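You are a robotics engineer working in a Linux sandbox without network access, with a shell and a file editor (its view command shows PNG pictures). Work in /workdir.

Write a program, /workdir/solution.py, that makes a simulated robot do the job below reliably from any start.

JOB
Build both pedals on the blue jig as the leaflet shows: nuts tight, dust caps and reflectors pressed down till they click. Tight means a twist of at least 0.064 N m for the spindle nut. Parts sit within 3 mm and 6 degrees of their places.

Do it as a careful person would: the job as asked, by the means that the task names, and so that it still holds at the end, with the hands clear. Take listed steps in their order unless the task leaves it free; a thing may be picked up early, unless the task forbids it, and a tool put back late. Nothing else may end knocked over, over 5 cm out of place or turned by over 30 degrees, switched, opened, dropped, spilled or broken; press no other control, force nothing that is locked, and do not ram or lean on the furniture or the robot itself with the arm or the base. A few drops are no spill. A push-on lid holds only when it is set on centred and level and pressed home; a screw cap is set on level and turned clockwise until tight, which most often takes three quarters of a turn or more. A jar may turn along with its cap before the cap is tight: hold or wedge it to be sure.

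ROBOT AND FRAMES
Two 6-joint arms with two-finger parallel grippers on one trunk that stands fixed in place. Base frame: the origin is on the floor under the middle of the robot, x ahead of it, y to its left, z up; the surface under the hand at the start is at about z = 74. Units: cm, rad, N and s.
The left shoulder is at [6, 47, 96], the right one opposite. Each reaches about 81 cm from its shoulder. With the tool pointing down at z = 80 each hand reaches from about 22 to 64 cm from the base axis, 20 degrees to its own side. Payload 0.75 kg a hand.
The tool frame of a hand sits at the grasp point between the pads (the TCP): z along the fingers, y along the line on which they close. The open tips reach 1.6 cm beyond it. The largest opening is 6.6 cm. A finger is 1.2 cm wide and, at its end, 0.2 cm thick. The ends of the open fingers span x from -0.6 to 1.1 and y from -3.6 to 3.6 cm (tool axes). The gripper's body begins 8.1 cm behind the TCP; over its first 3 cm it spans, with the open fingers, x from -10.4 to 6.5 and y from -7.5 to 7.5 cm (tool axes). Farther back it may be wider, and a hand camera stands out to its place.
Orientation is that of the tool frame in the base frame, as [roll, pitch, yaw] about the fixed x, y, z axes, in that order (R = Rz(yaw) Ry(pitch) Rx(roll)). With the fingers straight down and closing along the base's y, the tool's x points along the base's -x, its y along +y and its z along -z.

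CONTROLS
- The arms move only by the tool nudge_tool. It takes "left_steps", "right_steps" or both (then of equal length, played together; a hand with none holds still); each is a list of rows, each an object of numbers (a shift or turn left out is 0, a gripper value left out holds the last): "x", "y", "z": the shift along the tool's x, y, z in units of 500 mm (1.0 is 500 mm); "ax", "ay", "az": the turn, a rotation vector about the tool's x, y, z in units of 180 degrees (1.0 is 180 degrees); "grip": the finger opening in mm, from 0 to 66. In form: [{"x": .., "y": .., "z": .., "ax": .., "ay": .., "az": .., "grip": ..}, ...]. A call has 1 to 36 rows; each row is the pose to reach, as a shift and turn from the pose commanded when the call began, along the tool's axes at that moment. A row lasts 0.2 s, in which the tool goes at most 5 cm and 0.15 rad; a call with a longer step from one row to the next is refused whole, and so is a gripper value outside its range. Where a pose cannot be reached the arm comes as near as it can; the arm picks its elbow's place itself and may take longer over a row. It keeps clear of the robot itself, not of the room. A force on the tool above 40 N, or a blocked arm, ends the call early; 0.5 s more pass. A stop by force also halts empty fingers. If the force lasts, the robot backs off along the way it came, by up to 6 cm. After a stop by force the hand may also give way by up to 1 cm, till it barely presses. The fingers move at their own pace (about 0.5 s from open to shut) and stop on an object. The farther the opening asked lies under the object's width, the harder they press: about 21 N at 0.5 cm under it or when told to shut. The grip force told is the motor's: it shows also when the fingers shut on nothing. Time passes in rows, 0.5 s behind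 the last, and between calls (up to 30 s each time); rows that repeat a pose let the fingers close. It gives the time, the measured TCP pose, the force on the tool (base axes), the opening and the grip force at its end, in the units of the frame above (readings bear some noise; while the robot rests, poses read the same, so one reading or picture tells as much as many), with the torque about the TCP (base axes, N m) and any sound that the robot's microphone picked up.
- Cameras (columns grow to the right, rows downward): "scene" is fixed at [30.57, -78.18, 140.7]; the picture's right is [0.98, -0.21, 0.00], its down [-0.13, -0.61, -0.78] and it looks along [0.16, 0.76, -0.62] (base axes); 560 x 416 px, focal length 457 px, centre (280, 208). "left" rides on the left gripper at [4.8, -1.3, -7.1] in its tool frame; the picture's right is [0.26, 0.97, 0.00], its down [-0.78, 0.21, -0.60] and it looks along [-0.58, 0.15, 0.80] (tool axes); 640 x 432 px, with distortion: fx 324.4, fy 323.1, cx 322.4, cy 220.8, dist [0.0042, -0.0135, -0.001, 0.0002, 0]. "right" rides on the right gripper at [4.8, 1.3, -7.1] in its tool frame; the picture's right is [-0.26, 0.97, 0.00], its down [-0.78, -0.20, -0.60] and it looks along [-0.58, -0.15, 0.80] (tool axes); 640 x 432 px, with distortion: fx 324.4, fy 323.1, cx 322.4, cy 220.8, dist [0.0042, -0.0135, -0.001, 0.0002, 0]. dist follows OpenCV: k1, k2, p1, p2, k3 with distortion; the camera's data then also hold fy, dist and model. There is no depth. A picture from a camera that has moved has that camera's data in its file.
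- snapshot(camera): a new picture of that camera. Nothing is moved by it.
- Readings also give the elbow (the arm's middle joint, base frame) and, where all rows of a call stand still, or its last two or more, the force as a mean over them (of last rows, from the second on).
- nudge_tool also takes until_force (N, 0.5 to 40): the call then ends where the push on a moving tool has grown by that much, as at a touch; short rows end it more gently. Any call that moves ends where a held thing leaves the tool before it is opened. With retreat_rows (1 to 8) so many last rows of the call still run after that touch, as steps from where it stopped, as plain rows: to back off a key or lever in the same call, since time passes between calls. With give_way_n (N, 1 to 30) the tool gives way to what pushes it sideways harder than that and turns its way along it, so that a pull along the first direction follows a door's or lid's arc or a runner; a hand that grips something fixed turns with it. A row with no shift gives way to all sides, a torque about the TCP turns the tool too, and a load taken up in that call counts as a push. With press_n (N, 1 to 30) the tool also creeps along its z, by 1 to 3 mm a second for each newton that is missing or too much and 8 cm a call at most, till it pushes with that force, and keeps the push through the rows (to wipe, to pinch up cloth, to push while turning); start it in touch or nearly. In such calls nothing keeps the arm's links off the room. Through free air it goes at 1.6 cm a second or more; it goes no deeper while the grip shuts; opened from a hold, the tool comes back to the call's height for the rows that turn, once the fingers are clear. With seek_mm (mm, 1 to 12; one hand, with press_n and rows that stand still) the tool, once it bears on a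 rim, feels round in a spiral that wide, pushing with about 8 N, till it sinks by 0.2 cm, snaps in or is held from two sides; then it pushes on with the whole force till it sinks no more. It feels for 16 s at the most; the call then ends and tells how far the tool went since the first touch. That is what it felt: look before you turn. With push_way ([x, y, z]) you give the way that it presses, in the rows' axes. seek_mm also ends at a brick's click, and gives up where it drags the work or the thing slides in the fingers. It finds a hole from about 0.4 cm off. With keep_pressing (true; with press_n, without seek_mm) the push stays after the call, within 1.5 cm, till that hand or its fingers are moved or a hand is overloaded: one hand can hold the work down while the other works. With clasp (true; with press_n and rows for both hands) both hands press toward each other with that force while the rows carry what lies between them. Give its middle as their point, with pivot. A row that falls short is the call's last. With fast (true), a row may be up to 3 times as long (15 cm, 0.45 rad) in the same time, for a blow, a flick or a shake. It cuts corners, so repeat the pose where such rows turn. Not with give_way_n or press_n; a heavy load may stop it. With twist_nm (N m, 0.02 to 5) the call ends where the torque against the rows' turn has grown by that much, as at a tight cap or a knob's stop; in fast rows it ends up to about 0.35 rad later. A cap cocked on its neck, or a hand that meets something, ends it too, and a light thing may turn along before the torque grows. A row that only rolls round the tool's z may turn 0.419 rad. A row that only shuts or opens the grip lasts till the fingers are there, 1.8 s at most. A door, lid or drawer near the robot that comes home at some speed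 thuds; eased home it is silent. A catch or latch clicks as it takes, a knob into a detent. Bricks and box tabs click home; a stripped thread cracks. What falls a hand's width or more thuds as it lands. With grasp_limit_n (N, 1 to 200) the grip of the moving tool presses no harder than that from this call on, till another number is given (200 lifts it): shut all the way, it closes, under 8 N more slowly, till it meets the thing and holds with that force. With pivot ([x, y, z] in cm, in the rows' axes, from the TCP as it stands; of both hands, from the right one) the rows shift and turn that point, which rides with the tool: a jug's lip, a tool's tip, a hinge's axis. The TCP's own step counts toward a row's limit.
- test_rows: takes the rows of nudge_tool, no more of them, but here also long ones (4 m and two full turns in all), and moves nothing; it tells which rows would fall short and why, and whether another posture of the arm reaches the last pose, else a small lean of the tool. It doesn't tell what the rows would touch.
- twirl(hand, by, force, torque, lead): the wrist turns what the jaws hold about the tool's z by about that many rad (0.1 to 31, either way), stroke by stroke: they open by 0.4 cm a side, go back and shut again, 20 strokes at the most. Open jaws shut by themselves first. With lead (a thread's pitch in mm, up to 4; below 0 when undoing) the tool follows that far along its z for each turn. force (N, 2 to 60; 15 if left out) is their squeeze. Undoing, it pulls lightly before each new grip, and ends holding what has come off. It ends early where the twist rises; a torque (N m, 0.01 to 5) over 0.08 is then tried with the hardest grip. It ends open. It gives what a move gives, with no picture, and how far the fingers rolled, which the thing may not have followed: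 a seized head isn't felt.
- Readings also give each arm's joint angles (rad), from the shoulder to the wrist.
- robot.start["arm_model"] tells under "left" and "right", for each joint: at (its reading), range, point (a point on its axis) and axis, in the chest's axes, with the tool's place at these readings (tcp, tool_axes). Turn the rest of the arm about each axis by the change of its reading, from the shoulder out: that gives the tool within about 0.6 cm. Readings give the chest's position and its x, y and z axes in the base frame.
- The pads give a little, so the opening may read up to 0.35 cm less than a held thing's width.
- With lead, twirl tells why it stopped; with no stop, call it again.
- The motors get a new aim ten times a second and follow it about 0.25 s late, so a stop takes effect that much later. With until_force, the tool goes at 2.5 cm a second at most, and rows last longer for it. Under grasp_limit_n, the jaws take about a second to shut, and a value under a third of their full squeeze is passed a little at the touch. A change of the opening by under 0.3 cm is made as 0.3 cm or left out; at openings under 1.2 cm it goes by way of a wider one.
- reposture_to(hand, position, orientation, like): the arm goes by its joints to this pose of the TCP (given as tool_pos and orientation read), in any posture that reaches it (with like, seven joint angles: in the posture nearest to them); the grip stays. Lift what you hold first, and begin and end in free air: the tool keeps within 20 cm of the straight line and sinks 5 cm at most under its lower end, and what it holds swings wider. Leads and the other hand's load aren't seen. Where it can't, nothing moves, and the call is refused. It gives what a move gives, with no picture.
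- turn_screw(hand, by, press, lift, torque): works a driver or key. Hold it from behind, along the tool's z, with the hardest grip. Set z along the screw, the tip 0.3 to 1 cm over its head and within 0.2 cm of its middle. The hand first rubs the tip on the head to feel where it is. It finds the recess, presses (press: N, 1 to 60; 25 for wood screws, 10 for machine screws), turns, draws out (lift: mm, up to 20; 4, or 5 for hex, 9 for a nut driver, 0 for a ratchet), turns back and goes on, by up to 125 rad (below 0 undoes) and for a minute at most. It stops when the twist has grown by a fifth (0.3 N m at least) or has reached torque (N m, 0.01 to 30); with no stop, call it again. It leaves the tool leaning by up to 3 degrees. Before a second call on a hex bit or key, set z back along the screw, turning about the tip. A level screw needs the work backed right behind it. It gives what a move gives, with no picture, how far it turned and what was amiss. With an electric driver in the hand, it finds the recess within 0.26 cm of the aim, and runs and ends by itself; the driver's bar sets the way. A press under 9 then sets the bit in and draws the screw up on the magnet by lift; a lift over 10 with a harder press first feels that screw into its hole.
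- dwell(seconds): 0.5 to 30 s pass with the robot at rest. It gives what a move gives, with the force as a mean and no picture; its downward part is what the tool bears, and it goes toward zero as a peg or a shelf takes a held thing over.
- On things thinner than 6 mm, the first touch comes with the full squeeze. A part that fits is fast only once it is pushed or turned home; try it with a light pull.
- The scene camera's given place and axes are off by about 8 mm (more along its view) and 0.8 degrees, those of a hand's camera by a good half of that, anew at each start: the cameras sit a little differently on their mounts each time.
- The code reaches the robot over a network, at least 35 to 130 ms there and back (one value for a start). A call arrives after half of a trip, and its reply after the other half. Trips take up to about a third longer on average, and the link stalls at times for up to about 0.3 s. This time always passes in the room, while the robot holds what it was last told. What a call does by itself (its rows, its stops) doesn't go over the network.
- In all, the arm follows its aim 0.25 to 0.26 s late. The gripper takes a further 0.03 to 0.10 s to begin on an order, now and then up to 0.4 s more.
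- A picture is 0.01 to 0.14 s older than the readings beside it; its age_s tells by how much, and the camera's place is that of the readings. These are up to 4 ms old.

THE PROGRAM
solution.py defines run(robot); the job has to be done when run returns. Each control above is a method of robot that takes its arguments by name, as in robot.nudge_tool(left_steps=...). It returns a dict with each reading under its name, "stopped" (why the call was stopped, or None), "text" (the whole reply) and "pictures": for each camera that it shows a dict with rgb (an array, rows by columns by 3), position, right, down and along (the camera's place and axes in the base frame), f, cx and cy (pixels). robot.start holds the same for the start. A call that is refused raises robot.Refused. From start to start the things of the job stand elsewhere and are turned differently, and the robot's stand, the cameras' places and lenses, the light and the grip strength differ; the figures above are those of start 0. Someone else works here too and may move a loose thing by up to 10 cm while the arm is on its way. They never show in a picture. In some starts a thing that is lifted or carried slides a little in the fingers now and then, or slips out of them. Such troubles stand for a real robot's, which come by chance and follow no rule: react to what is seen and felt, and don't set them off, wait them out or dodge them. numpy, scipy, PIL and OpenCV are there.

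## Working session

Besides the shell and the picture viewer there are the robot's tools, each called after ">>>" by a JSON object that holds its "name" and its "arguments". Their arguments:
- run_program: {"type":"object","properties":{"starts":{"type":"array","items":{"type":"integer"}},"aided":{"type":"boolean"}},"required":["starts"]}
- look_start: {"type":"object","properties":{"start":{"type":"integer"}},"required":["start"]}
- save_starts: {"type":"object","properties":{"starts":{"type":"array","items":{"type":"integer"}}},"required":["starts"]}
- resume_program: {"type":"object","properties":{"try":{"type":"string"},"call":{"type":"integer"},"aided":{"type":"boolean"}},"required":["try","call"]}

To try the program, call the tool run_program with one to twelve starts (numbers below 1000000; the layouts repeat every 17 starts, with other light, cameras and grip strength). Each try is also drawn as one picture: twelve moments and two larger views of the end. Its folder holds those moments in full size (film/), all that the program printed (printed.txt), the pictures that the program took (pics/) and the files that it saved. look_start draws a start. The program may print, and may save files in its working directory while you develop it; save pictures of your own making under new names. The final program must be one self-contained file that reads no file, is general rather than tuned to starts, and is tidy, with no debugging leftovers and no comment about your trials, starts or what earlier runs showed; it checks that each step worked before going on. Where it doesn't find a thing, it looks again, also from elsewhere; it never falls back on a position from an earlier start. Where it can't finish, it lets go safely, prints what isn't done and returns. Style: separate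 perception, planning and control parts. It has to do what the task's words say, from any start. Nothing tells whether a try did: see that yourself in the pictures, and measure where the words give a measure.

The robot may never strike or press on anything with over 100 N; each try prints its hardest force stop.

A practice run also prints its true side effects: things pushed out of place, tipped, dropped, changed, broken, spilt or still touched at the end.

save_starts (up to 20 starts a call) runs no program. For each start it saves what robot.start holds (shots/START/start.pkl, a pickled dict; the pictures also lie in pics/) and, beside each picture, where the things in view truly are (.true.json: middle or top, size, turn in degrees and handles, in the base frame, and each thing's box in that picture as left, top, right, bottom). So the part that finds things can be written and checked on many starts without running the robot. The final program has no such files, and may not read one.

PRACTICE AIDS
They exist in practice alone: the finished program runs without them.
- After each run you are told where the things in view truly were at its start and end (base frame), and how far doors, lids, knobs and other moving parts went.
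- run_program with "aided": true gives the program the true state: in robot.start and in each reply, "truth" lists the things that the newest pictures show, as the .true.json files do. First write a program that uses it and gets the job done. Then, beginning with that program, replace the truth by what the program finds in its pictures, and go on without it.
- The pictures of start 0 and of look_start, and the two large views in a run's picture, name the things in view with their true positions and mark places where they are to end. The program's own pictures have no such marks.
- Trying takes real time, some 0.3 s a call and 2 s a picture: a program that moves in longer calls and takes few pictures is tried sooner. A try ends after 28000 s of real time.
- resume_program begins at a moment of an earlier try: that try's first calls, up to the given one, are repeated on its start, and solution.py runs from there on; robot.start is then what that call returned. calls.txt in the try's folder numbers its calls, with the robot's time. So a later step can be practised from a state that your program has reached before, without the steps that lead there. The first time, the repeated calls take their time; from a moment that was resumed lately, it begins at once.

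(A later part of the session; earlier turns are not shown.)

View /workdir/runs/051_start177/film.png

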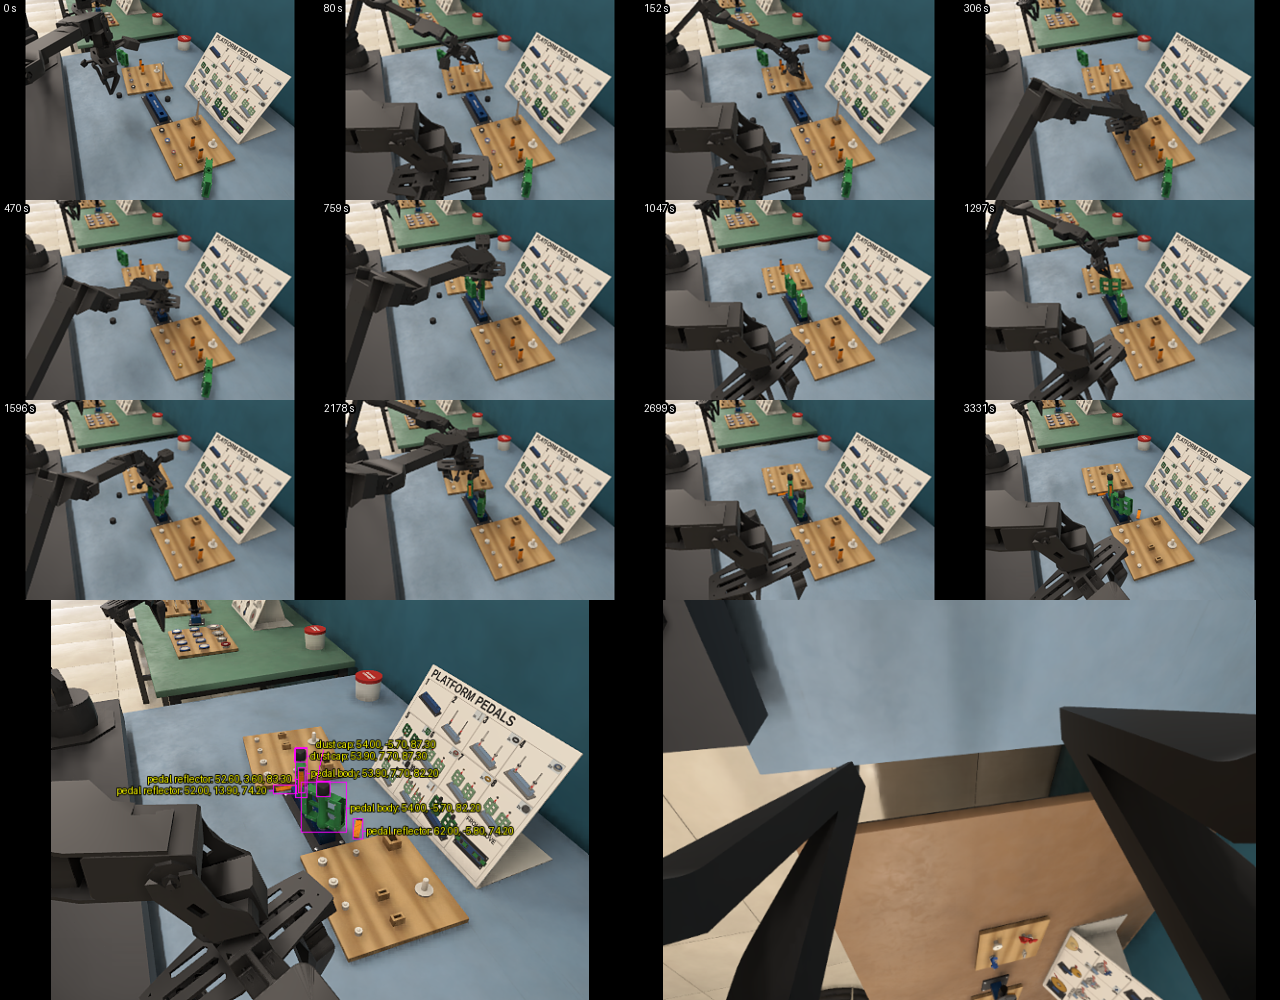

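```bash
cd /workdir; ls; wc -l src/*.py; cat src/pa_job.py
```

```text
__pycache__
dev
log.txt
mk.sh
pics
runs
shots
solution.py
src
start0
tmp
    89 src/p0_head.py
   118 src/p1_shape.py
   122 src/p2_things.py
   120 src/p3_filter.py
   274 src/p4_view.py
   140 src/p5_hand.py
   431 src/p6_scene.py
   485 src/p7_plan.py
   114 src/p8_arm.py
   466 src/p9_skills.py
   331 src/pa_job.py
  2690 total
# ======================================================================================
# The job
# ======================================================================================

class Job:
    """Takes the leaflet's steps in their order, each on both pedals."""

    STEPS = ('spindle', 'seal', 'inner bearing', 'body', 'outer bearing', 'washer', 'nut', 'cap', 'reflector')
    LOOKOUTS = ((42, 45), (41, 24), (40, 4), (61, 4), (62, 25), (62, 46))
    IN_LINE = math.pi / 2

    def __init__(self, robot):
        self.robot, self.scene = robot, Scene(robot)
        self.planner = Planner(self.scene)
        self.workers = {hand: Worker(robot, self.scene, self.planner, hand) for hand in self.scene.hands}
        for hand, worker in self.workers.items():
            worker.partner = self.workers[self.scene.other(hand)]
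        self.places, self.crooked, self.sights = [], [], 0

    def use(self, hand):
        """The worker of a hand, with the other hand out of its way."""
        self.workers[hand].partner.park()
        return self.workers[hand]

    def attempt(self, action, *arguments):
        """Tries an action until it works, a few times at most; tells whether it did."""
        for _ in range(6):
            try:
                action(*arguments)
                return True
            except (Mishap, self.robot.Refused) as mishap:
                print(f'Mishap: {mishap}.')
        return False

    # ----- finding things

    def view_of(self, point, distance, sight=-EZ, hands=None, spun=None):
        hand, tool = self.planner.vantage(point, distance, sight, hands)
        worker = self.use(hand)
        worker.travel(tool, None if worker.load else 6.6)
        return worker.look(spun=spun) if self.scene.fixed else self.scene.view(hand)

    def next_sight(self):
        """A line of sight: straight down at first, and then slanting in ever new directions."""
        self.sights += 1
        return -EZ + 0.55 * (self.sights > 1) * rz(2.2 * self.sights) @ EX

    def views_around(self, point, distance, hands=None):
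        views = []
        for _ in range(3):
            with contextlib.suppress(Mishap):
                views.append(self.view_of(point, distance, self.next_sight(), hands))
        return views

    def survey(self):
        """Views of the whole table."""
        sight, views = self.next_sight(), []
        for hand, (x, y) in itertools.product(self.scene.hands, self.LOOKOUTS):
            with contextlib.suppress(Mishap):
                views.append(self.view_of(np.array([x, y * hand.side, TABLE]), 32, sight, [hand]))
        return views

    def explore(self):
        """Finds everything, and gives each pedal the parts on its own side."""
        scene = self.scene
        scene.fixed = []
        views = self.survey()
        with scene.recalling():
            if not scene.lay_out(views):
                raise Mishap('the jig and the trays were not found')
            for part in scene.parts:
                if part.state == 'lost':
                    scene.spot(part, views)
        for part in scene.parts:
            if part.state == 'lost':
                with contextlib.suppress(Mishap):
                    self.find(part)
        for kind in self.STEPS:
            parts = sorted((part for part in scene.parts if part.name == kind), key=lambda part: -part.position[1])
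            wanted = itertools.product(scene.pedals.values(), (1, -1) if kind == 'reflector' else (0,))
            self.places += [Place(pedal, kind, part, end) for (pedal, end), part in zip(wanted, parts)]

    def find(self, part):
        """Looks for a lost part around where it was last, and then all over the table."""
        last = np.array([*part.centre[:2], TABLE + 2])
        if not (on_table(last) and self.follow_up(part, self.views_around(last, 30), last, 30)
                or self.follow_up(part, self.survey(), last, np.inf)):
            part.reset(None, pose(last), spread(0, 0))
            raise Mishap(f'the {part.name} was not found')

    def follow_up(self, part, views, last, within):
        """Looks closely at whatever may be a part in some views, and at its holder; tells whether it was found."""
        with self.scene.recalling():
            leads = Hunt(self.scene, part, views).leads(last, within) if views else []
        if part.tray and np.linalg.norm(((home := part.tray.pose @ part.home)[:3, 3] - last)[:2]) < min(within, 2.5):
            leads.append(home)
        for lead in leads:
            part.reset(None, lead, spread(0, 0))
            part.state = 'free'
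            close = self.views_around(part.centre, 14 + 1.5 * part.shape.radius)
            with self.scene.recalling():
                if self.scene.spot(part, close, part.centre, part.shape.radius + 3):
                    return True
        return False

    def sits(self, place):
        """Looks from two sides whether a part that was lost over its place has got into it.
        A spindle has to show in both views, and is still free if it stands on its shoulder."""
        part, last, seat, spindle = place.part, place.part.pose, place.pose(place.fit.seat), place.kind == 'spindle'
        if np.linalg.norm((part.centre - seat[:3, 3])[:2]) > 3:
            return False
        views = []
        for across in (-0.7, 0.7):
            sight = np.array([1.8 if place.fit.lean > 0 else 0.4, across, -1]) - 1.8 * place.outward
            with contextlib.suppress(Mishap):
                views.append(self.view_of(apply(seat, part.shape.middle), 11 + part.shape.radius, sight, spun=place.pedal.body))
        place.take(place.yaw_of(last))
        if place.wrench:
            part.local = place.local(np.clip((inverse(place.base.pose) @ last)[2, 3], NUT_HOME, place.fit.seat), place.yaw_of(last))
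        part.loosen(spread([0, 0, 0.6 * spindle], 0))
        with self.scene.recalling():
            shows = sum(self.scene.confirms(view.recall(self.scene.things), part) for view in views)
        if shows <= spindle:
            part.reset(None, last, spread(0, 0))
            part.lose()
        elif spindle and part.local[2, 3] > place.fit.deep:
            part.attach(None)
            part.state = 'free'
        return part.state != 'lost'

    # ----- the steps

    def build(self, place):
        """Brings a part to its place and does what makes it stay there."""
        part, pedal = place.part, place.pedal
        for _ in range(8):
            if part.state != 'built':
                self.bring(place)
        if part.state != 'built':
            raise Mishap(f'the {part.name} does not get to its place')
        if place.kind == 'body':
            pedal.body = part
            self.turn(pedal, self.IN_LINE, math.pi, 10 * DEG)
        elif place.kind == 'nut':
            self.tighten(place)
        elif place.kind in SNAPS and not place.clicked:
            self.press(place)
        place.done = True

    def leg(self, place, detour=None):
        """The next leg of a part's way. If there is none, a held part is set down,
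        and a loose one is sought anew, since it may have been seen wrongly."""
        leg = self.planner.plan(place, detour)
        if leg.hand is None:
            if place.part.parent is None:
                place.part.lose()
            self.empty_hands()
            raise Mishap(f'no grasp takes the {place.kind} to its place')
        return leg

    def bring(self, place, detour=None):
        """Takes a part one leg nearer to its place."""
        part = place.part
        from_holder = part.state == 'free' and part.parent is not None
        if part.state != 'held':
            for lost in self.scene.parts:
                if lost.state == 'lost' and lost is not part and lost.position.any():
                    with contextlib.suppress(Mishap):
                        self.find(lost)
            if part.state == 'lost':
                if self.sits(place):
                    return
                self.find(part)
            if place.end:
                self.make_way([place.pedal], 2 * math.pi, lambda: self.planner.plan(place, False).cost, 2)
            else:
                self.make_way(self.scene.pedals.values(), math.pi, lambda: self.planner.plan(place).cost, 30)
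            leg = self.leg(place, detour)
            self.use(leg.hand).inspect(part, leg.grasp)
            leg = self.leg(place, detour)
            self.use(leg.hand).pick(part, leg.grasp)
        leg = self.leg(place, detour)
        if leg.final and place.kind == 'spindle' and not from_holder:
            self.use(leg.hand).find_flats(leg.target)
            leg = self.leg(place, detour)
        if leg.final:
            self.use(leg.hand).insert(place, leg.target)
        else:
            self.use(leg.hand).set_down(leg.target)

    def bring_forward(self, place):
        """Moves a loose part to a handier spot, if by its turn the pedals would bar the way to it."""
        earlier = [one for one in self.places[:self.places.index(place)] if not one.done]
        with self.scene.imagining([(one.part, one.base, one.local(one.fit.seat, self.IN_LINE)) for one in earlier]):
            later = self.planner.plan(place).cost
        if later > self.planner.REGRASP and later > self.planner.plan(place, True).cost + 2:
            self.bring(place, True)

    def make_way(self, pedals, span, weigh, bearable):
        """Turns the body of one of some pedals within a span, if that eases a step whose cost is more than bearable."""
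        def cost():
            try:
                return weigh()
            except Mishap:
                return np.inf

        best = (cost(), None, 0)
        for by, pedal in itertools.product(sorted(np.arange(span / 2, -span / 2, -15 * DEG), key=abs)[1:], pedals):
            if pedal.body and best[0] > bearable + abs(by):
                with self.scene.imagining([(pedal.body, pedal.sway, pedal.body.local @ pose(axes=rz(by)))]):
                    best = min(best, (cost() + 1.5 + abs(by), pedal, by), key=lambda option: option[0])
        _, pedal, by = best
        if pedal:
            self.turn(pedal, pedal.yaw + by, 2 * math.pi, 7 * DEG)

    def turn(self, pedal, yaw, period, tolerance):
        """Pushes a body round until it has a yaw; each push goes farther by what the last one that way fell short."""
        short = {1: 0.0, -1: 0.0}
        for _ in range(10):
            before = pedal.yaw
            by = wrap(yaw - before, period)
            if abs(by) < tolerance:
                return
            way = int(np.sign(by))
            by = by / math.ceil(abs(by) / (65 * DEG)) + way * short[way]
            hand, end, axes = self.planner.sweep(pedal.body, by)
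            self.use(hand).sweep(pedal.body, by, end, axes)
            short[way] = np.clip(way * wrap(before + by - pedal.yaw), -4 * DEG, 10 * DEG)
        raise Mishap('the body does not turn as it should')

    def screw(self, place, strokes):
        """Screws a nut on and tells whether it is tight. The tool is always held the same way, so that the twists compare."""
        place.wrench = place.wrench or (*self.planner.fingertips(
            place.part, apply(place.pedal.sway.pose, (NUT_HOME + 0.6) * EZ), 0.3, 2.3, (0, -STROKE / 2, -STROKE))[1:], [])
        hand, axes, idle = place.wrench
        try:
            return self.use(hand).screw(place.part, place.pedal, axes, idle, strokes)
        finally:
            self.workers[hand].back_off(4)

    def centre_washer(self, pedal, nut):
        """Sees that the washer has not been knocked aside while the nut was set on.
        The finger on the side where it sticks out goes a little lower than the other."""
        def washer_offset():
            view = self.view_of(pedal.body.centre, 20, spun=pedal.body)
            return view.washer_offset(apply(pedal.sway.pose, NUT_HOME * EZ), nut)

        if np.linalg.norm(offset := washer_offset()) > 0.16:
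            along = math.atan2(offset[1], offset[0]) + math.pi / 2
            _, hand, axes = self.planner.fingertips(nut, apply(pedal.sway.pose, NUT_HOME * EZ), 0.02, 3.2,
                                                    costs=lambda azimuth: (wrap(azimuth - along, math.pi) / 0.2) ** 2)
            self.use(hand).centre_washer(pedal, turn(2.5 * DEG * np.cross(EZ, unit(offset))) @ axes)
            if np.linalg.norm(washer_offset()) > 0.16:
                raise Mishap('the washer is off centre')

    def tighten(self, place):
        """Screws a nut on by a turn, centres the washer while that is still loose, and screws the nut tight."""
        if not place.wrench:
            self.screw(place, 6)
        self.attempt(self.centre_washer, place.pedal, place.part)
        if not self.screw(place, 70):
            raise Mishap('the nut does not get tight')
        with contextlib.suppress(Mishap):
            self.view_of(place.pedal.body.centre, 20, hands=[place.wrench[0]], spun=place.pedal.body)

    def press(self, place):
        """Presses a cap or a reflector home. One that stays silent may be home already, or not there at all."""
        part, pedal = place.part, place.pedal
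        if place.end:
            self.make_way([pedal], 2 * math.pi, lambda: self.planner.pressing(place)[0], 4)
        _, hand, axes = self.planner.pressing(place)
        try:
            place.clicked = any(self.use(hand).press(part, pedal, axes) for _ in range(2))
        except Mishap:
            self.is_home(place)
            raise
        place.clicked = place.clicked or self.is_home(place)
        if not place.clicked:
            raise Mishap(f'the {part.name} does not click')
        place.take(place.yaw_of(part.pose))

    def is_home(self, place):
        """Looks from the side whether a part is as deep as it goes; one that doesn't show there is lost."""
        part = place.part
        part.loosen(spread([0, 0, 0.25], 0))
        view = self.view_of(part.top - EZ, 13, 1.8 * EX - EZ - 1.3 * place.outward, spun=place.pedal.body)
        if not self.scene.confirms(view, part):
            part.lose()
        return part.state == 'built' and part.local[2, 3] < SNAPS[place.kind].home + 0.12

    def straighten(self, pedal):
        """Sees that a body is in line with the jig."""
        self.view_of(pedal.body.centre, 20, spun=pedal.body)
        self.turn(pedal, self.IN_LINE, math.pi, 2.5 * DEG)

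    def work(self):
        for worker in self.workers.values():
            self.attempt(worker.park)
        if not self.places and not self.attempt(self.explore):
            return
        for place in self.places:
            if place.kind in ('body', 'cap') and place.part.state == 'free' and not self.places[0].done:
                self.attempt(self.bring_forward, place)
                self.attempt(self.empty_hands)
        for k, place in enumerate(self.places):
            if not place.done and all(one.done or one.end for one in self.places[:k] if one.pedal is place.pedal):
                self.attempt(self.build, place)
                self.attempt(self.empty_hands)
        self.crooked = [pedal for pedal in self.scene.pedals.values() if pedal.body and not self.attempt(self.straighten, pedal)]

    def empty_hands(self):
        for worker in self.workers.values():
            if worker.load:
                self.use(worker.hand).set_down(self.planner.parking(worker.load))

    def finish(self):
        """Lets go, takes the hands clear and tells what is not done."""
        self.attempt(self.empty_hands)
        for worker in self.workers.values():
            self.attempt(worker.park)
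        undone = [str(place) for place in self.places if not place.done] if self.places else ['the whole job']
        undone += ['bringing a body in line with the jig'] * len(self.crooked)
        print('Not done: ' + ', '.join(undone) + '.' if undone else 'Both pedals are built.')


def run(robot):
    job = Job(robot)
    try:
        job.work()
    finally:
        job.finish()
```

```bash
cd /workdir; cat src/p9_skills.py
```

```text
# ======================================================================================
# Control: what one hand does with the parts
# ======================================================================================

THIN = ('seal', 'washer', 'reflector')
GUIDED = 0.5
ASTRAY = 0.55
ON_SHOULDER = 1.05
STROKE = 48 * DEG
NUT_SQUEEZE = 20
NUT_GAPS = (1.05, 1.37)
TIGHT = 0.08


class Worker:
    """The skills of one arm. Each checks its own result and raises a Mishap where that is wrong."""

    TOUCH, JAMMED, BLOCKED = 3.5, 5.5, 14.0
    SLIPS = (spread([0.015, 0.005, 0.015], [0.15, 0.5, 0.15]), spread([0.15, 0.02, 0.15], [1, 5, 1]),
             spread([0.5, 0.03, 0.5], [2, 14, 2]))
    SHIFTS = (spread([0.02, 0.02, 0], [0, 0, 0.3]), spread([0.3, 0.3, 0.03], [1, 1, 5]))

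    def __init__(self, robot, scene, planner, hand):
        self.scene, self.planner, self.hand, self.arm = scene, planner, hand, Arm(robot, hand)
        self.load, self.load_gap, self.parked, self.partner = None, 0.0, False, None

    # ----- moving and looking

    def _check(self, done):
        if self.load and self.hand.gap < 0.4 * self.load_gap:
            part, self.load = self.load, None
            part.lose()
            raise Mishap(f'the {part.name} has left the fingers')
        if not done:
            raise Mishap(f'the {self.hand.name} arm was stopped')

    def move(self, target, step=2.5, **options):
        self._check(self.arm.move(target, step, **options))

    def travel(self, target, grip=None):
        self.parked = False
        path = self.planner.route(self.hand, target, max(self.hand.gap, grip or 0), self.load)
        self._check(self.arm.follow(path, grip=grip))

    def settle(self, target, point, across=0.08, height=0.08, tries=6):
        """Trims until a point of the tool is where it is at a target pose; a blocked tool eases off instead.
        Gives how far over its aim the point has stayed."""
        for left in range(tries, -1, -1):
            error = apply(target, point) - apply(self.hand.tool.pose, point)
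            if np.linalg.norm(self.hand.force) > self.BLOCKED:
                self.move(self.hand.tool.pose, free=False)
                break
            if not left or np.hypot(*error[:2]) < across and abs(error[2]) < height:
                break
            self._check(self.arm.edge(point, 0.7 * error[:2], -0.7 * error[2] * (abs(error[2]) > height)))
        return -error[2]

    def back_off(self, way):
        """Draws the empty fingers back along themselves."""
        target = backed(self.hand.tool.pose, way)
        if self.hand.reaches(target):
            self.arm.move(target, 1.2)

    def park(self):
        if not self.parked:
            spot = np.array([31, 53 * self.hand.side, 103])
            options = [pose(spot, tool_axes(0.25 * self.hand.side, 0.25) @ rz(roll * DEG)) for roll in range(0, 360, 20)]
            self.travel(min(filter(self.hand.reaches, options),
                            key=lambda tool: abs(self.hand.joints_for(tool)[5] - 0.8 * self.hand.joints[5])))
            self.parked = True

    def look(self, skip=None, spun=None):
        """Takes a picture, and fits to it the load, a body that may have spun, and the fixed things.
        A hand sees its own reflector edge on, so how that has slipped is told by the partner while it watches."""
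        view = self.scene.view(self.hand)
        if self.load:
            self._follow_load(view, self.SLIPS[:1] if self.load.name == 'reflector' else self.SLIPS)
        if spun:
            self.scene.follow_spin(view, spun)
        self.scene.anchor(view, [skip, spun])
        if self.load and not self.partner.parked:
            self._follow_load(self.partner.look(spun=spun), self.SLIPS[1:])
        return view

    def _follow_load(self, view, slips):
        view.track(self.load, slips, pose(apply(self.load.pose, self.load.grasp.point), self.hand.tool.pose[:3, :3]))
        if self.load.name == 'reflector':
            self._square(np.cross(EZ, self.load.grasp.tool[:3, 1]), 0.1 * DEG)

    def watch(self, part):
        """Comes to look at a part in the partner's hand, along the line on which the fingers close on it."""
        across = part.holder.tool.pose[:3, 1] * [1, 1, 0]
        sight = across * np.sign(across @ (part.position - self.hand.shoulder)) - 0.6 * EZ
        with contextlib.suppress(Mishap):
            self.travel(self.planner.vantage(part.position, 30, sight, [self.hand])[1], 6.6)

    # ----- taking and putting down

    def inspect(self, part, grasp):
        """Goes near a part and finds out exactly how it stands."""
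        self.travel(self.planner.grasp_pose(part.pose, grasp, 1), grasp.opening)
        view = self.look(part)
        self.scene.check_loose(view, part)
        if part.parent:
            self._sight(part, view)
        elif not self.scene.spot(part, [view], part.centre, 18):
            raise Mishap(f'the {part.name} is no longer there')

    def _sight(self, part, view):
        """Fits a part that is about to be taken; it is gone if neither its edges nor its colours show.
        A reflector in its holder can only stand as the slot does."""
        slotted = part.name == 'reflector' and part.parent is not None
        support = view.track(part, self.SHIFTS[:1] if slotted else self.SHIFTS, pose(part.centre), 0.4)
        if support < 0.4 and view.count > 12 and (support < 0.15 or view.presence(part) < 0.85):
            part.lose()
            raise Mishap(f'the {part.name} is no longer there')

    def pick(self, part, grasp):
        def target(share=0.0):
            return self.planner.grasp_pose(part.pose, grasp, share)

        pad, planned, before = apply(inverse(grasp.tool), grasp.point), target(), target(0.6)
        self.travel(before, grasp.opening)
        try:
            self._sight(part, self.look(part))
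            self.move(target(0.3), 1.2)
            self._sight(part, self.look(part))
            self.move(raised(target(0.04), 0.25), 0.8)
            self.settle(raised(target(), 0.25), pad, 0.12, 0.2, 3)
            self._sight(part, self.look(part))
            if self.settle(raised(target(), -0.15 * (part.parent is None and part.name in THIN)), pad) > 0.6:
                raise Mishap(f'something keeps the fingers from the {part.name}')
            self.arm.grip(0, 2, grasp_limit_n=GRIP_LIMITS.get(part.name, 200))
            if not max(0.12, grasp.width - 0.36) < self.hand.gap < grasp.width + 0.3:
                self.arm.grip(grasp.opening)
                part.loosen(self.SHIFTS[1], pose(part.centre))
                raise Mishap(f'the fingers missed the {part.name}')
            self._lift(part, grasp)
        except Mishap:
            part.failures.append(planned)
            self.arm.move(before, 1.2)
            raise

    def _lift(self, part, grasp):
        """Lifts a gripped part clear. If it jams in its holder and takes the tray along, both are put back."""
        tray, gripped = part.parent, self.hand.tool.pose
        self._take_up(part, grasp)
        self.move(raised(gripped, LIFT), 0.6)
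        if tray and self.hand.force[2] < -self.JAMMED and self.scene.view(self.hand).match([tray])[0] < 0.6:
            self.move(gripped, 0.4, free=False)
            self._let_go().reset(tray, part.home, self.SHIFTS[0])
            part.state = 'free'
            tray.loosen(SHOVES[0])
            raise Mishap(f'the {part.name} jams in its holder')
        self.look()

    def _take_up(self, part, grasp):
        """From now on the part rides with the tool, centred and squared by the pads."""
        tool, tray = self.hand.tool, part.parent
        part.attach(tool)
        part.local = part.local @ pose(grasp.point, turn(grasp.skew)) @ pose(-grasp.point)
        part.loosen(spread([0.05, 0.15, 0.05], 1.5 + np.linalg.norm(grasp.skew) / DEG / 4), pose(apply(part.pose, grasp.point), tool.pose[:3, :3]))
        local, rows = part.seen_from(tool)
        self.scene.belief.observe((rows[:3] - skew(local[:3, :3] @ grasp.point) @ rows[3:])[1], -apply(local, grasp.point)[1], 0.02)
        part.state, part.holder, part.grasp = 'held', self.hand, grasp
        self.load, self.load_gap = part, self.hand.gap
        self._square(EZ, DEG)
        if tray:
            tray.loosen(spread([0.08, 0.08, 0], [0, 0, 0.3]))

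    def _square(self, way, doubt):
        """Takes in that a direction of the load lies along the pads."""
        local, rows = self.load.seen_from(self.hand.tool)
        way = local[:3, :3] @ way
        self.scene.belief.observe(-(skew(way) @ rows[3:])[1], -way[1], doubt)

    def _let_go(self):
        part, self.load = self.load, None
        self.arm.grip(max(part.grasp.width + 1.0, 1.6))
        part.holder = None
        return part

    def set_down(self, goal):
        """Puts the load on the table."""
        def target(height):
            tool = goal @ inverse(self.load.local)
            return raised(tool, height + max(0, TABLE - apply(tool, PAD)[:, 2].min()))

        self.travel(target(LIFT))
        self.look()
        self.move(target(0.5), 0.6)
        self.settle(target(0.4), self.load.local[:3, 3], 0.3, 0.15, 3)
        for height in (0.0, -0.25, -0.5):
            self.move(target(height), 0.3, free=False)
            if self.hand.force[2] > self.TOUCH:
                break
        self.move(target(0), 0.3, free=False)
        part = self._let_go()
        part.reset(None, goal, self.SHIFTS[1])
        part.state = 'free'
        self.back_off(STAND_OFF)
        if not self.scene.spot(part, [self.look(part)], part.centre, 18):
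            raise Mishap(f'the {part.name} did not stay where it was put')

    # ----- fitting

    def _offset(self, place):
        """How far the load lies beside the way into its place, and the height of its foot there. What counts is
        the point that meets the rim or, once the place guides the load, the point that the fingers hold."""
        local = inverse(place.base.pose) @ self.load.pose
        depth = place.fit.entry - local[2, 3]
        along = self.load.grasp.point[2] if depth > GUIDED else max(depth, 0)
        beside = (apply(local, along * EZ) - place.local(0)[:3, 3]) * [1, 1, 0]
        return place.base.pose[:3, :3] @ beside, local[2, 3]

    def _feel(self, place, rise=0.0):
        """The offset as a picture shows it while the load may be moving the pedal, and how far that is lifted."""
        place.pedal.rock(0 if place.kind == 'spindle' else 1.2, rise)
        self.look(spun=place.pedal.body)
        found = *self._offset(place), place.pedal.sway.local[2, 3]
        place.pedal.rock(0)
        return found

    def _caught(self, place, target):
        """Whether the nut has caught its thread: lifted a little, it then takes the spindle along."""
        for aim in (0.35, 0.55, 0.75):
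            self.move(target(place.fit.entry + aim), 0.6, free=False)
            if self._offset(place)[1] > place.fit.entry + 0.25:
                break
        _, height, rise = self._feel(place, 0.3)
        return rise > max(0.2, height - place.fit.entry + 0.25)

    def _sink(self, place, target, aim):
        """Lowers the load until it is deep enough to let go, or bears on something."""
        fit, stride = place.fit, 0.9
        while aim > fit.release - 0.8:
            aim = max(aim - stride, fit.release) if aim > fit.release else aim - 0.25
            self.move(target(aim), 0.3 if stride < 1 else 0.4, free=False, rest=0)
            height = self._offset(place)[1]
            if height < fit.release + 0.15 or (self.hand.force[2] > self.TOUCH and height - aim > 0.25) or height - aim > 1:
                return
            stride = 0.3 if height - aim > 0.25 or height > fit.entry - 0.3 else 1.2

    def find_flats(self, goal):
        """Looks at the shoulder of the held spindle in several lights, while it hangs upright over its goal."""
        views = []
        for angle in (-25 * DEG, 25 * DEG, 0):
            tool = raised(goal @ pose(axes=rz(angle)) @ inverse(self.load.local), 4.5)
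            if not angle or self.hand.reaches(tool) and self.planner.room(self.hand, tool, self.hand.gap)[0] > 1.5:
                self.travel(tool)
                views.append(self.look())
        with self.scene.recalling():
            self.scene.find_flats(self.load, views)

    def _twists(self, place, start, span):
        """Turns about the socket, in small steps from a start to either side, for which there is room and reach."""
        pivot, tool, steps = place.pose(0), self.hand.tool.pose, []
        for way in (1, -1):
            for angle in way * np.arange(3, span + 1, 3) * DEG:
                turned = pivot @ pose(axes=rz(angle)) @ inverse(pivot) @ tool
                if not self.hand.reaches(turned) or self.planner.room(self.hand, turned, self.hand.gap)[0] < 0.8:
                    break
                steps.append(start + angle)
            steps += steps[-2::-1] if way > 0 else []
        return steps + [start]

    def insert(self, place, goal):
        """Lowers the load into its place. Where it meets a rim it is lifted off, moved over and lowered again.
        The tool keeps the load upright until that is guided; from then on the load may pivot in the pads.
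        A spindle that bears on its shoulder is twisted until it sinks. A reflector that has slid off
        its rim is lifted straight up and stays in the hand, for a new start."""
        def target(height):
            upright, held = place.pose(height, yaw + twist), self.load.grasp.point
            axes = (upright @ inverse(self.load.local if hold is None else hold))[:3, :3]
            return pose(apply(upright, held) + lead - axes @ apply(self.load.local, held), axes)

        fit, yaw, clicks = place.fit, place.yaw_of(goal), self.arm.clicks
        hold, lead, twist = None, np.zeros(3), 0.0
        self.travel(target(fit.entry + 1.6))
        if place.end and not self.partner.load:
            self.partner.watch(self.load)
        self.look(spun=place.pedal.body)
        height = fit.entry
        self.move(target(height + 0.9), 0.6)
        self.look()
        for hop in range(18):
            self.move(target(height + 0.4), 0.6, free=False, rest=0)
            if hop == 0:
                lead -= 0.7 * self._feel(place)[0]
            before = self.load.local if hold is None else hold
            self._sink(place, target, height + 0.4)
            beside, height, _ = self._feel(place)
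            if place.end and np.linalg.norm(beside) > ASTRAY:
                return self.move(raised(self.hand.tool.pose, fit.entry + 1.6 - height), 0.6, free=False)
            deep = height < fit.deep + 0.025 * hop * (place.kind in SNAPS)
            inside = place.kind in SNAPS and self.arm.clicks > clicks or deep and np.linalg.norm(beside) < fit.snug * (1 + hop / 8)
            if self._caught(place, target) if place.kind == 'nut' and not (inside and hop > 8) else inside:
                break
            lead = np.clip(lead - 0.5 * beside, -0.6, 0.6)
            hold = before if height < fit.entry - GUIDED else None
            if place.kind == 'spindle' and height < ON_SHOULDER:
                for twist in self._twists(place, twist, 33 if hop % 4 == 3 else 9):
                    self.move(target(height - 0.6), 0.6, free=False, rest=0)
                    if self._offset(place)[1] < height - 0.3:
                        height -= 0.6
                        break
        else:
            self.move(target(fit.entry + 1.6), 0.6, free=False)
            raise Mishap(f'the {place.kind} does not go in')
        hold = before
        self.move(target(height), 0.3, free=False)
        self._leave(place, yaw, clicks)

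    def _leave(self, place, yaw, clicks):
        """Lets go of the load and sees that it has come to rest in its place."""
        part = self._let_go()
        place.clicked = place.kind in SNAPS and self.arm.clicks > clicks
        place.take(yaw)
        place.pedal.seat.loosen(spread([0.02, 0.02, 0], [0.1, 0.1, 0]))
        for way in (3.5, 3.0):
            self.back_off(way)
            if self.scene.confirms(self.look(part, place.pedal.body), part):
                return
        part.lose()
        raise Mishap(f'the {part.name} is not in its place')

    # ----- working on what is built

    def press(self, part, pedal, axes):
        """Presses a part's top with shut fingertips, ever harder, and tells whether it clicked.
        The push aims at the socket, so that it doesn't rock the spindle, and begins only in firm touch."""
        def target(height):
            return pad_pose(part.top + height * EZ, axes, 0.02)

        def on_top():
            beside = apply(self.hand.tool.pose, tip) - apply(target(0), tip)
            return beside[2] > -0.35 and np.hypot(*beside[:2]) < 0.6

        tip, clicks = pad_point(axes, 0.02), self.arm.clicks
        self.travel(target(2))
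        self.arm.grip(0, grasp_limit_n=200)
        self.look(spun=pedal.body)
        self.move(target(0.6), 0.6)
        self.look(spun=pedal.body)
        self.settle(target(0.35), tip, 0.08, 0.15, 4)
        for depth in np.arange(0.1, 0.5, 0.05):
            self.settle(target(-depth), tip, tries=1)
            if self.hand.force[2] > self.TOUCH + 1 and apply(self.hand.tool.pose, tip)[2] < apply(target(0.25), tip)[2]:
                break
        touch, way = self.hand.tool.pose, unit(pedal.seat.position - apply(target(0), tip))
        for force in range(16, SNAPS[part.name].force + 1, 8):
            if self.arm.clicks > clicks or not (
                    on_top() and self.arm.push(touch, tip, way, [*np.linspace(5, force, 1 + force // 5), force, force, force / 2, 4])):
                break
        slid = self.arm.clicks == clicks and not on_top()
        self.move(target(2), 0.8)
        if slid:
            part.failures.append(target(0))
            raise Mishap(f'the fingertips slid off the {part.name}')
        return self.arm.clicks > clicks

    def sweep(self, body, by, end, axes):
        """Pushes the body round on its spindle by an angle."""
        def target(angle):
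            return push_pose(body.pose, angle, np.sign(by), end, axes)

        start = -RUN_UP * np.sign(by)
        self.travel(raised(target(start), 3))
        self.arm.grip(0, grasp_limit_n=200)
        before = body.local
        self.look(spun=body)
        by -= turn_vector(body.local[:3, :3] @ before[:3, :3].T)[2]
        self.move(target(start), 0.8)
        self.settle(target(start), FINGER_TIP * EZ, 0.3, 0.15, 3)
        angles = np.linspace(start, by, 2 + int(abs(by - start) / (4 * DEG)))
        last = target(by + start / 3)
        self._check(self.arm.follow([self.hand.joints_for(target(angle)) for angle in angles[1:]], free=False))
        body.local = body.local @ pose(axes=rz(by))
        self.move(raised(last, 3), 0.8)
        self.look(spun=body)

    def centre_washer(self, pedal, axes):
        """Pinches a washer to the middle. The fingertips have to pass just over the barrel's rim,
        so they go higher after meeting the barrel, and lower after missing it."""
        def target(height):
            return pad_pose(apply(pedal.sway.pose, height * EZ), axes, 0.08)

        height = NUT_HOME - 0.1
        self.travel(backed(target(height), 4), 3.2)
        self.look(spun=pedal.body)
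        self.move(backed(target(height), 1.5), 1.2)
        self.look(spun=pedal.body)
        self.move(target(height), 0.8)
        for _ in range(8):
            self.settle(target(height), pad_point(axes, 0.08), 0.15, 0.05, 4)
            self.arm.grip(0, 3, grasp_limit_n=NUT_SQUEEZE)
            height += 0.06 if self.hand.gap > 2 * WASHER_RADIUS + 0.1 else -0.06
            self.arm.grip(3.2)
        self.back_off(4)

    def _twist(self, idle):
        """How much harder than in idle strokes the fingers twist; a high reading is repeated, as one alone is noisy."""
        if len(idle) < 5:
            return 0.0
        readings = [self.hand.torque[2] - np.median(idle)]
        while len(readings) < 5 and np.mean(readings) > TIGHT / 2:
            self.arm.wait()
            readings.append(self.hand.torque[2] - np.median(idle))
        return np.mean(readings)

    def _stroke(self, target, step, idle):
        """Grips the nut and turns it on in steps, small ones once it resists; tells whether it got tight."""
        done, turned = self.arm.grip(0, grasp_limit_n=NUT_SQUEEZE), 0.0
        while self.hand.gap > NUT_GAPS[0]:
            self._check(done)
            twist = self._twist(idle)
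            resists = twist > TIGHT / 2
            if twist < TIGHT and turned >= STROKE + 12 * DEG * resists:
                idle += [] if resists else [self.hand.torque[2]]
                break
            ahead = turned + 6 * DEG if resists else min(turned + step, STROKE)
            angles = np.linspace(turned, ahead, 2 + int((ahead - turned) / (8.1 * DEG)))[1:]
            done = self.arm.follow([self.hand.joints_for(raised(target(angle), -0.15)) for angle in angles], free=False, rest=0)
            if twist >= TIGHT and turned > 0:
                return True
            turned = ahead
        return False

    def screw(self, nut, pedal, axes, idle, strokes):
        """Runs the nut down by some strokes and tells whether it got tight; idle gathers the twist of free strokes.
        Fingers that have slid off the nut draw back before they open, and then grip lower.
        They grip higher while their gap is that of the washer under it."""
        def target(turned):
            middle = max(nut.local[2, 3] + 0.3, NUT_HOME + 0.5) + lift
            return pad_pose(apply(pedal.sway.pose, middle * EZ), rz(-turned) @ axes, 0.4)

        lift, wide, missed = 0.0, 0, 0
        for stroke in range(strokes):
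            if stroke == 0 or missed:
                self.travel(backed(target(0), 4), 2.3)
                self.look(spun=pedal.body)
                self.move(backed(target(0), 1.5), 1.2)
            if stroke % 4 == 0 or missed:
                nut.loosen(spread([0, 0, 0.03 + 0.1 * missed], [0, 0, 15]))
                view = self.look(spun=pedal.body)
                if missed > 2 and not self.scene.confirms(view, nut):
                    nut.lose()
                    raise Mishap('the nut has come off')
            self.move(target(0), 2.9)
            self.settle(target(0), pad_point(axes, 0.4), 0.15, 0.1, 4)
            near = nut.local[2, 3] < NUT_HOME + 0.14
            try:
                tight, gap = self._stroke(target, STROKE / 4 if near else STROKE, idle), self.hand.gap
            finally:
                if self.hand.gap < NUT_GAPS[0]:
                    self.back_off(3)
                self.arm.grip(2.3)
            if tight:
                return True
            wide, missed = (wide + 1) * (gap > NUT_GAPS[1]), (missed + 1) * (gap < NUT_GAPS[0])
            lift = np.clip(lift + 0.05 * (wide > 3) - 0.08 * (missed > 0), -0.3, 0.2)
            if not missed:
                closing = (inverse(pedal.sway.pose) @ self.hand.tool.pose)[:2, 1]
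                nut.local = pose(max(nut.local[2, 3] - NUT_PITCH / 6, NUT_HOME) * EZ, rz(math.atan2(*closing[::-1])))
        return False
```

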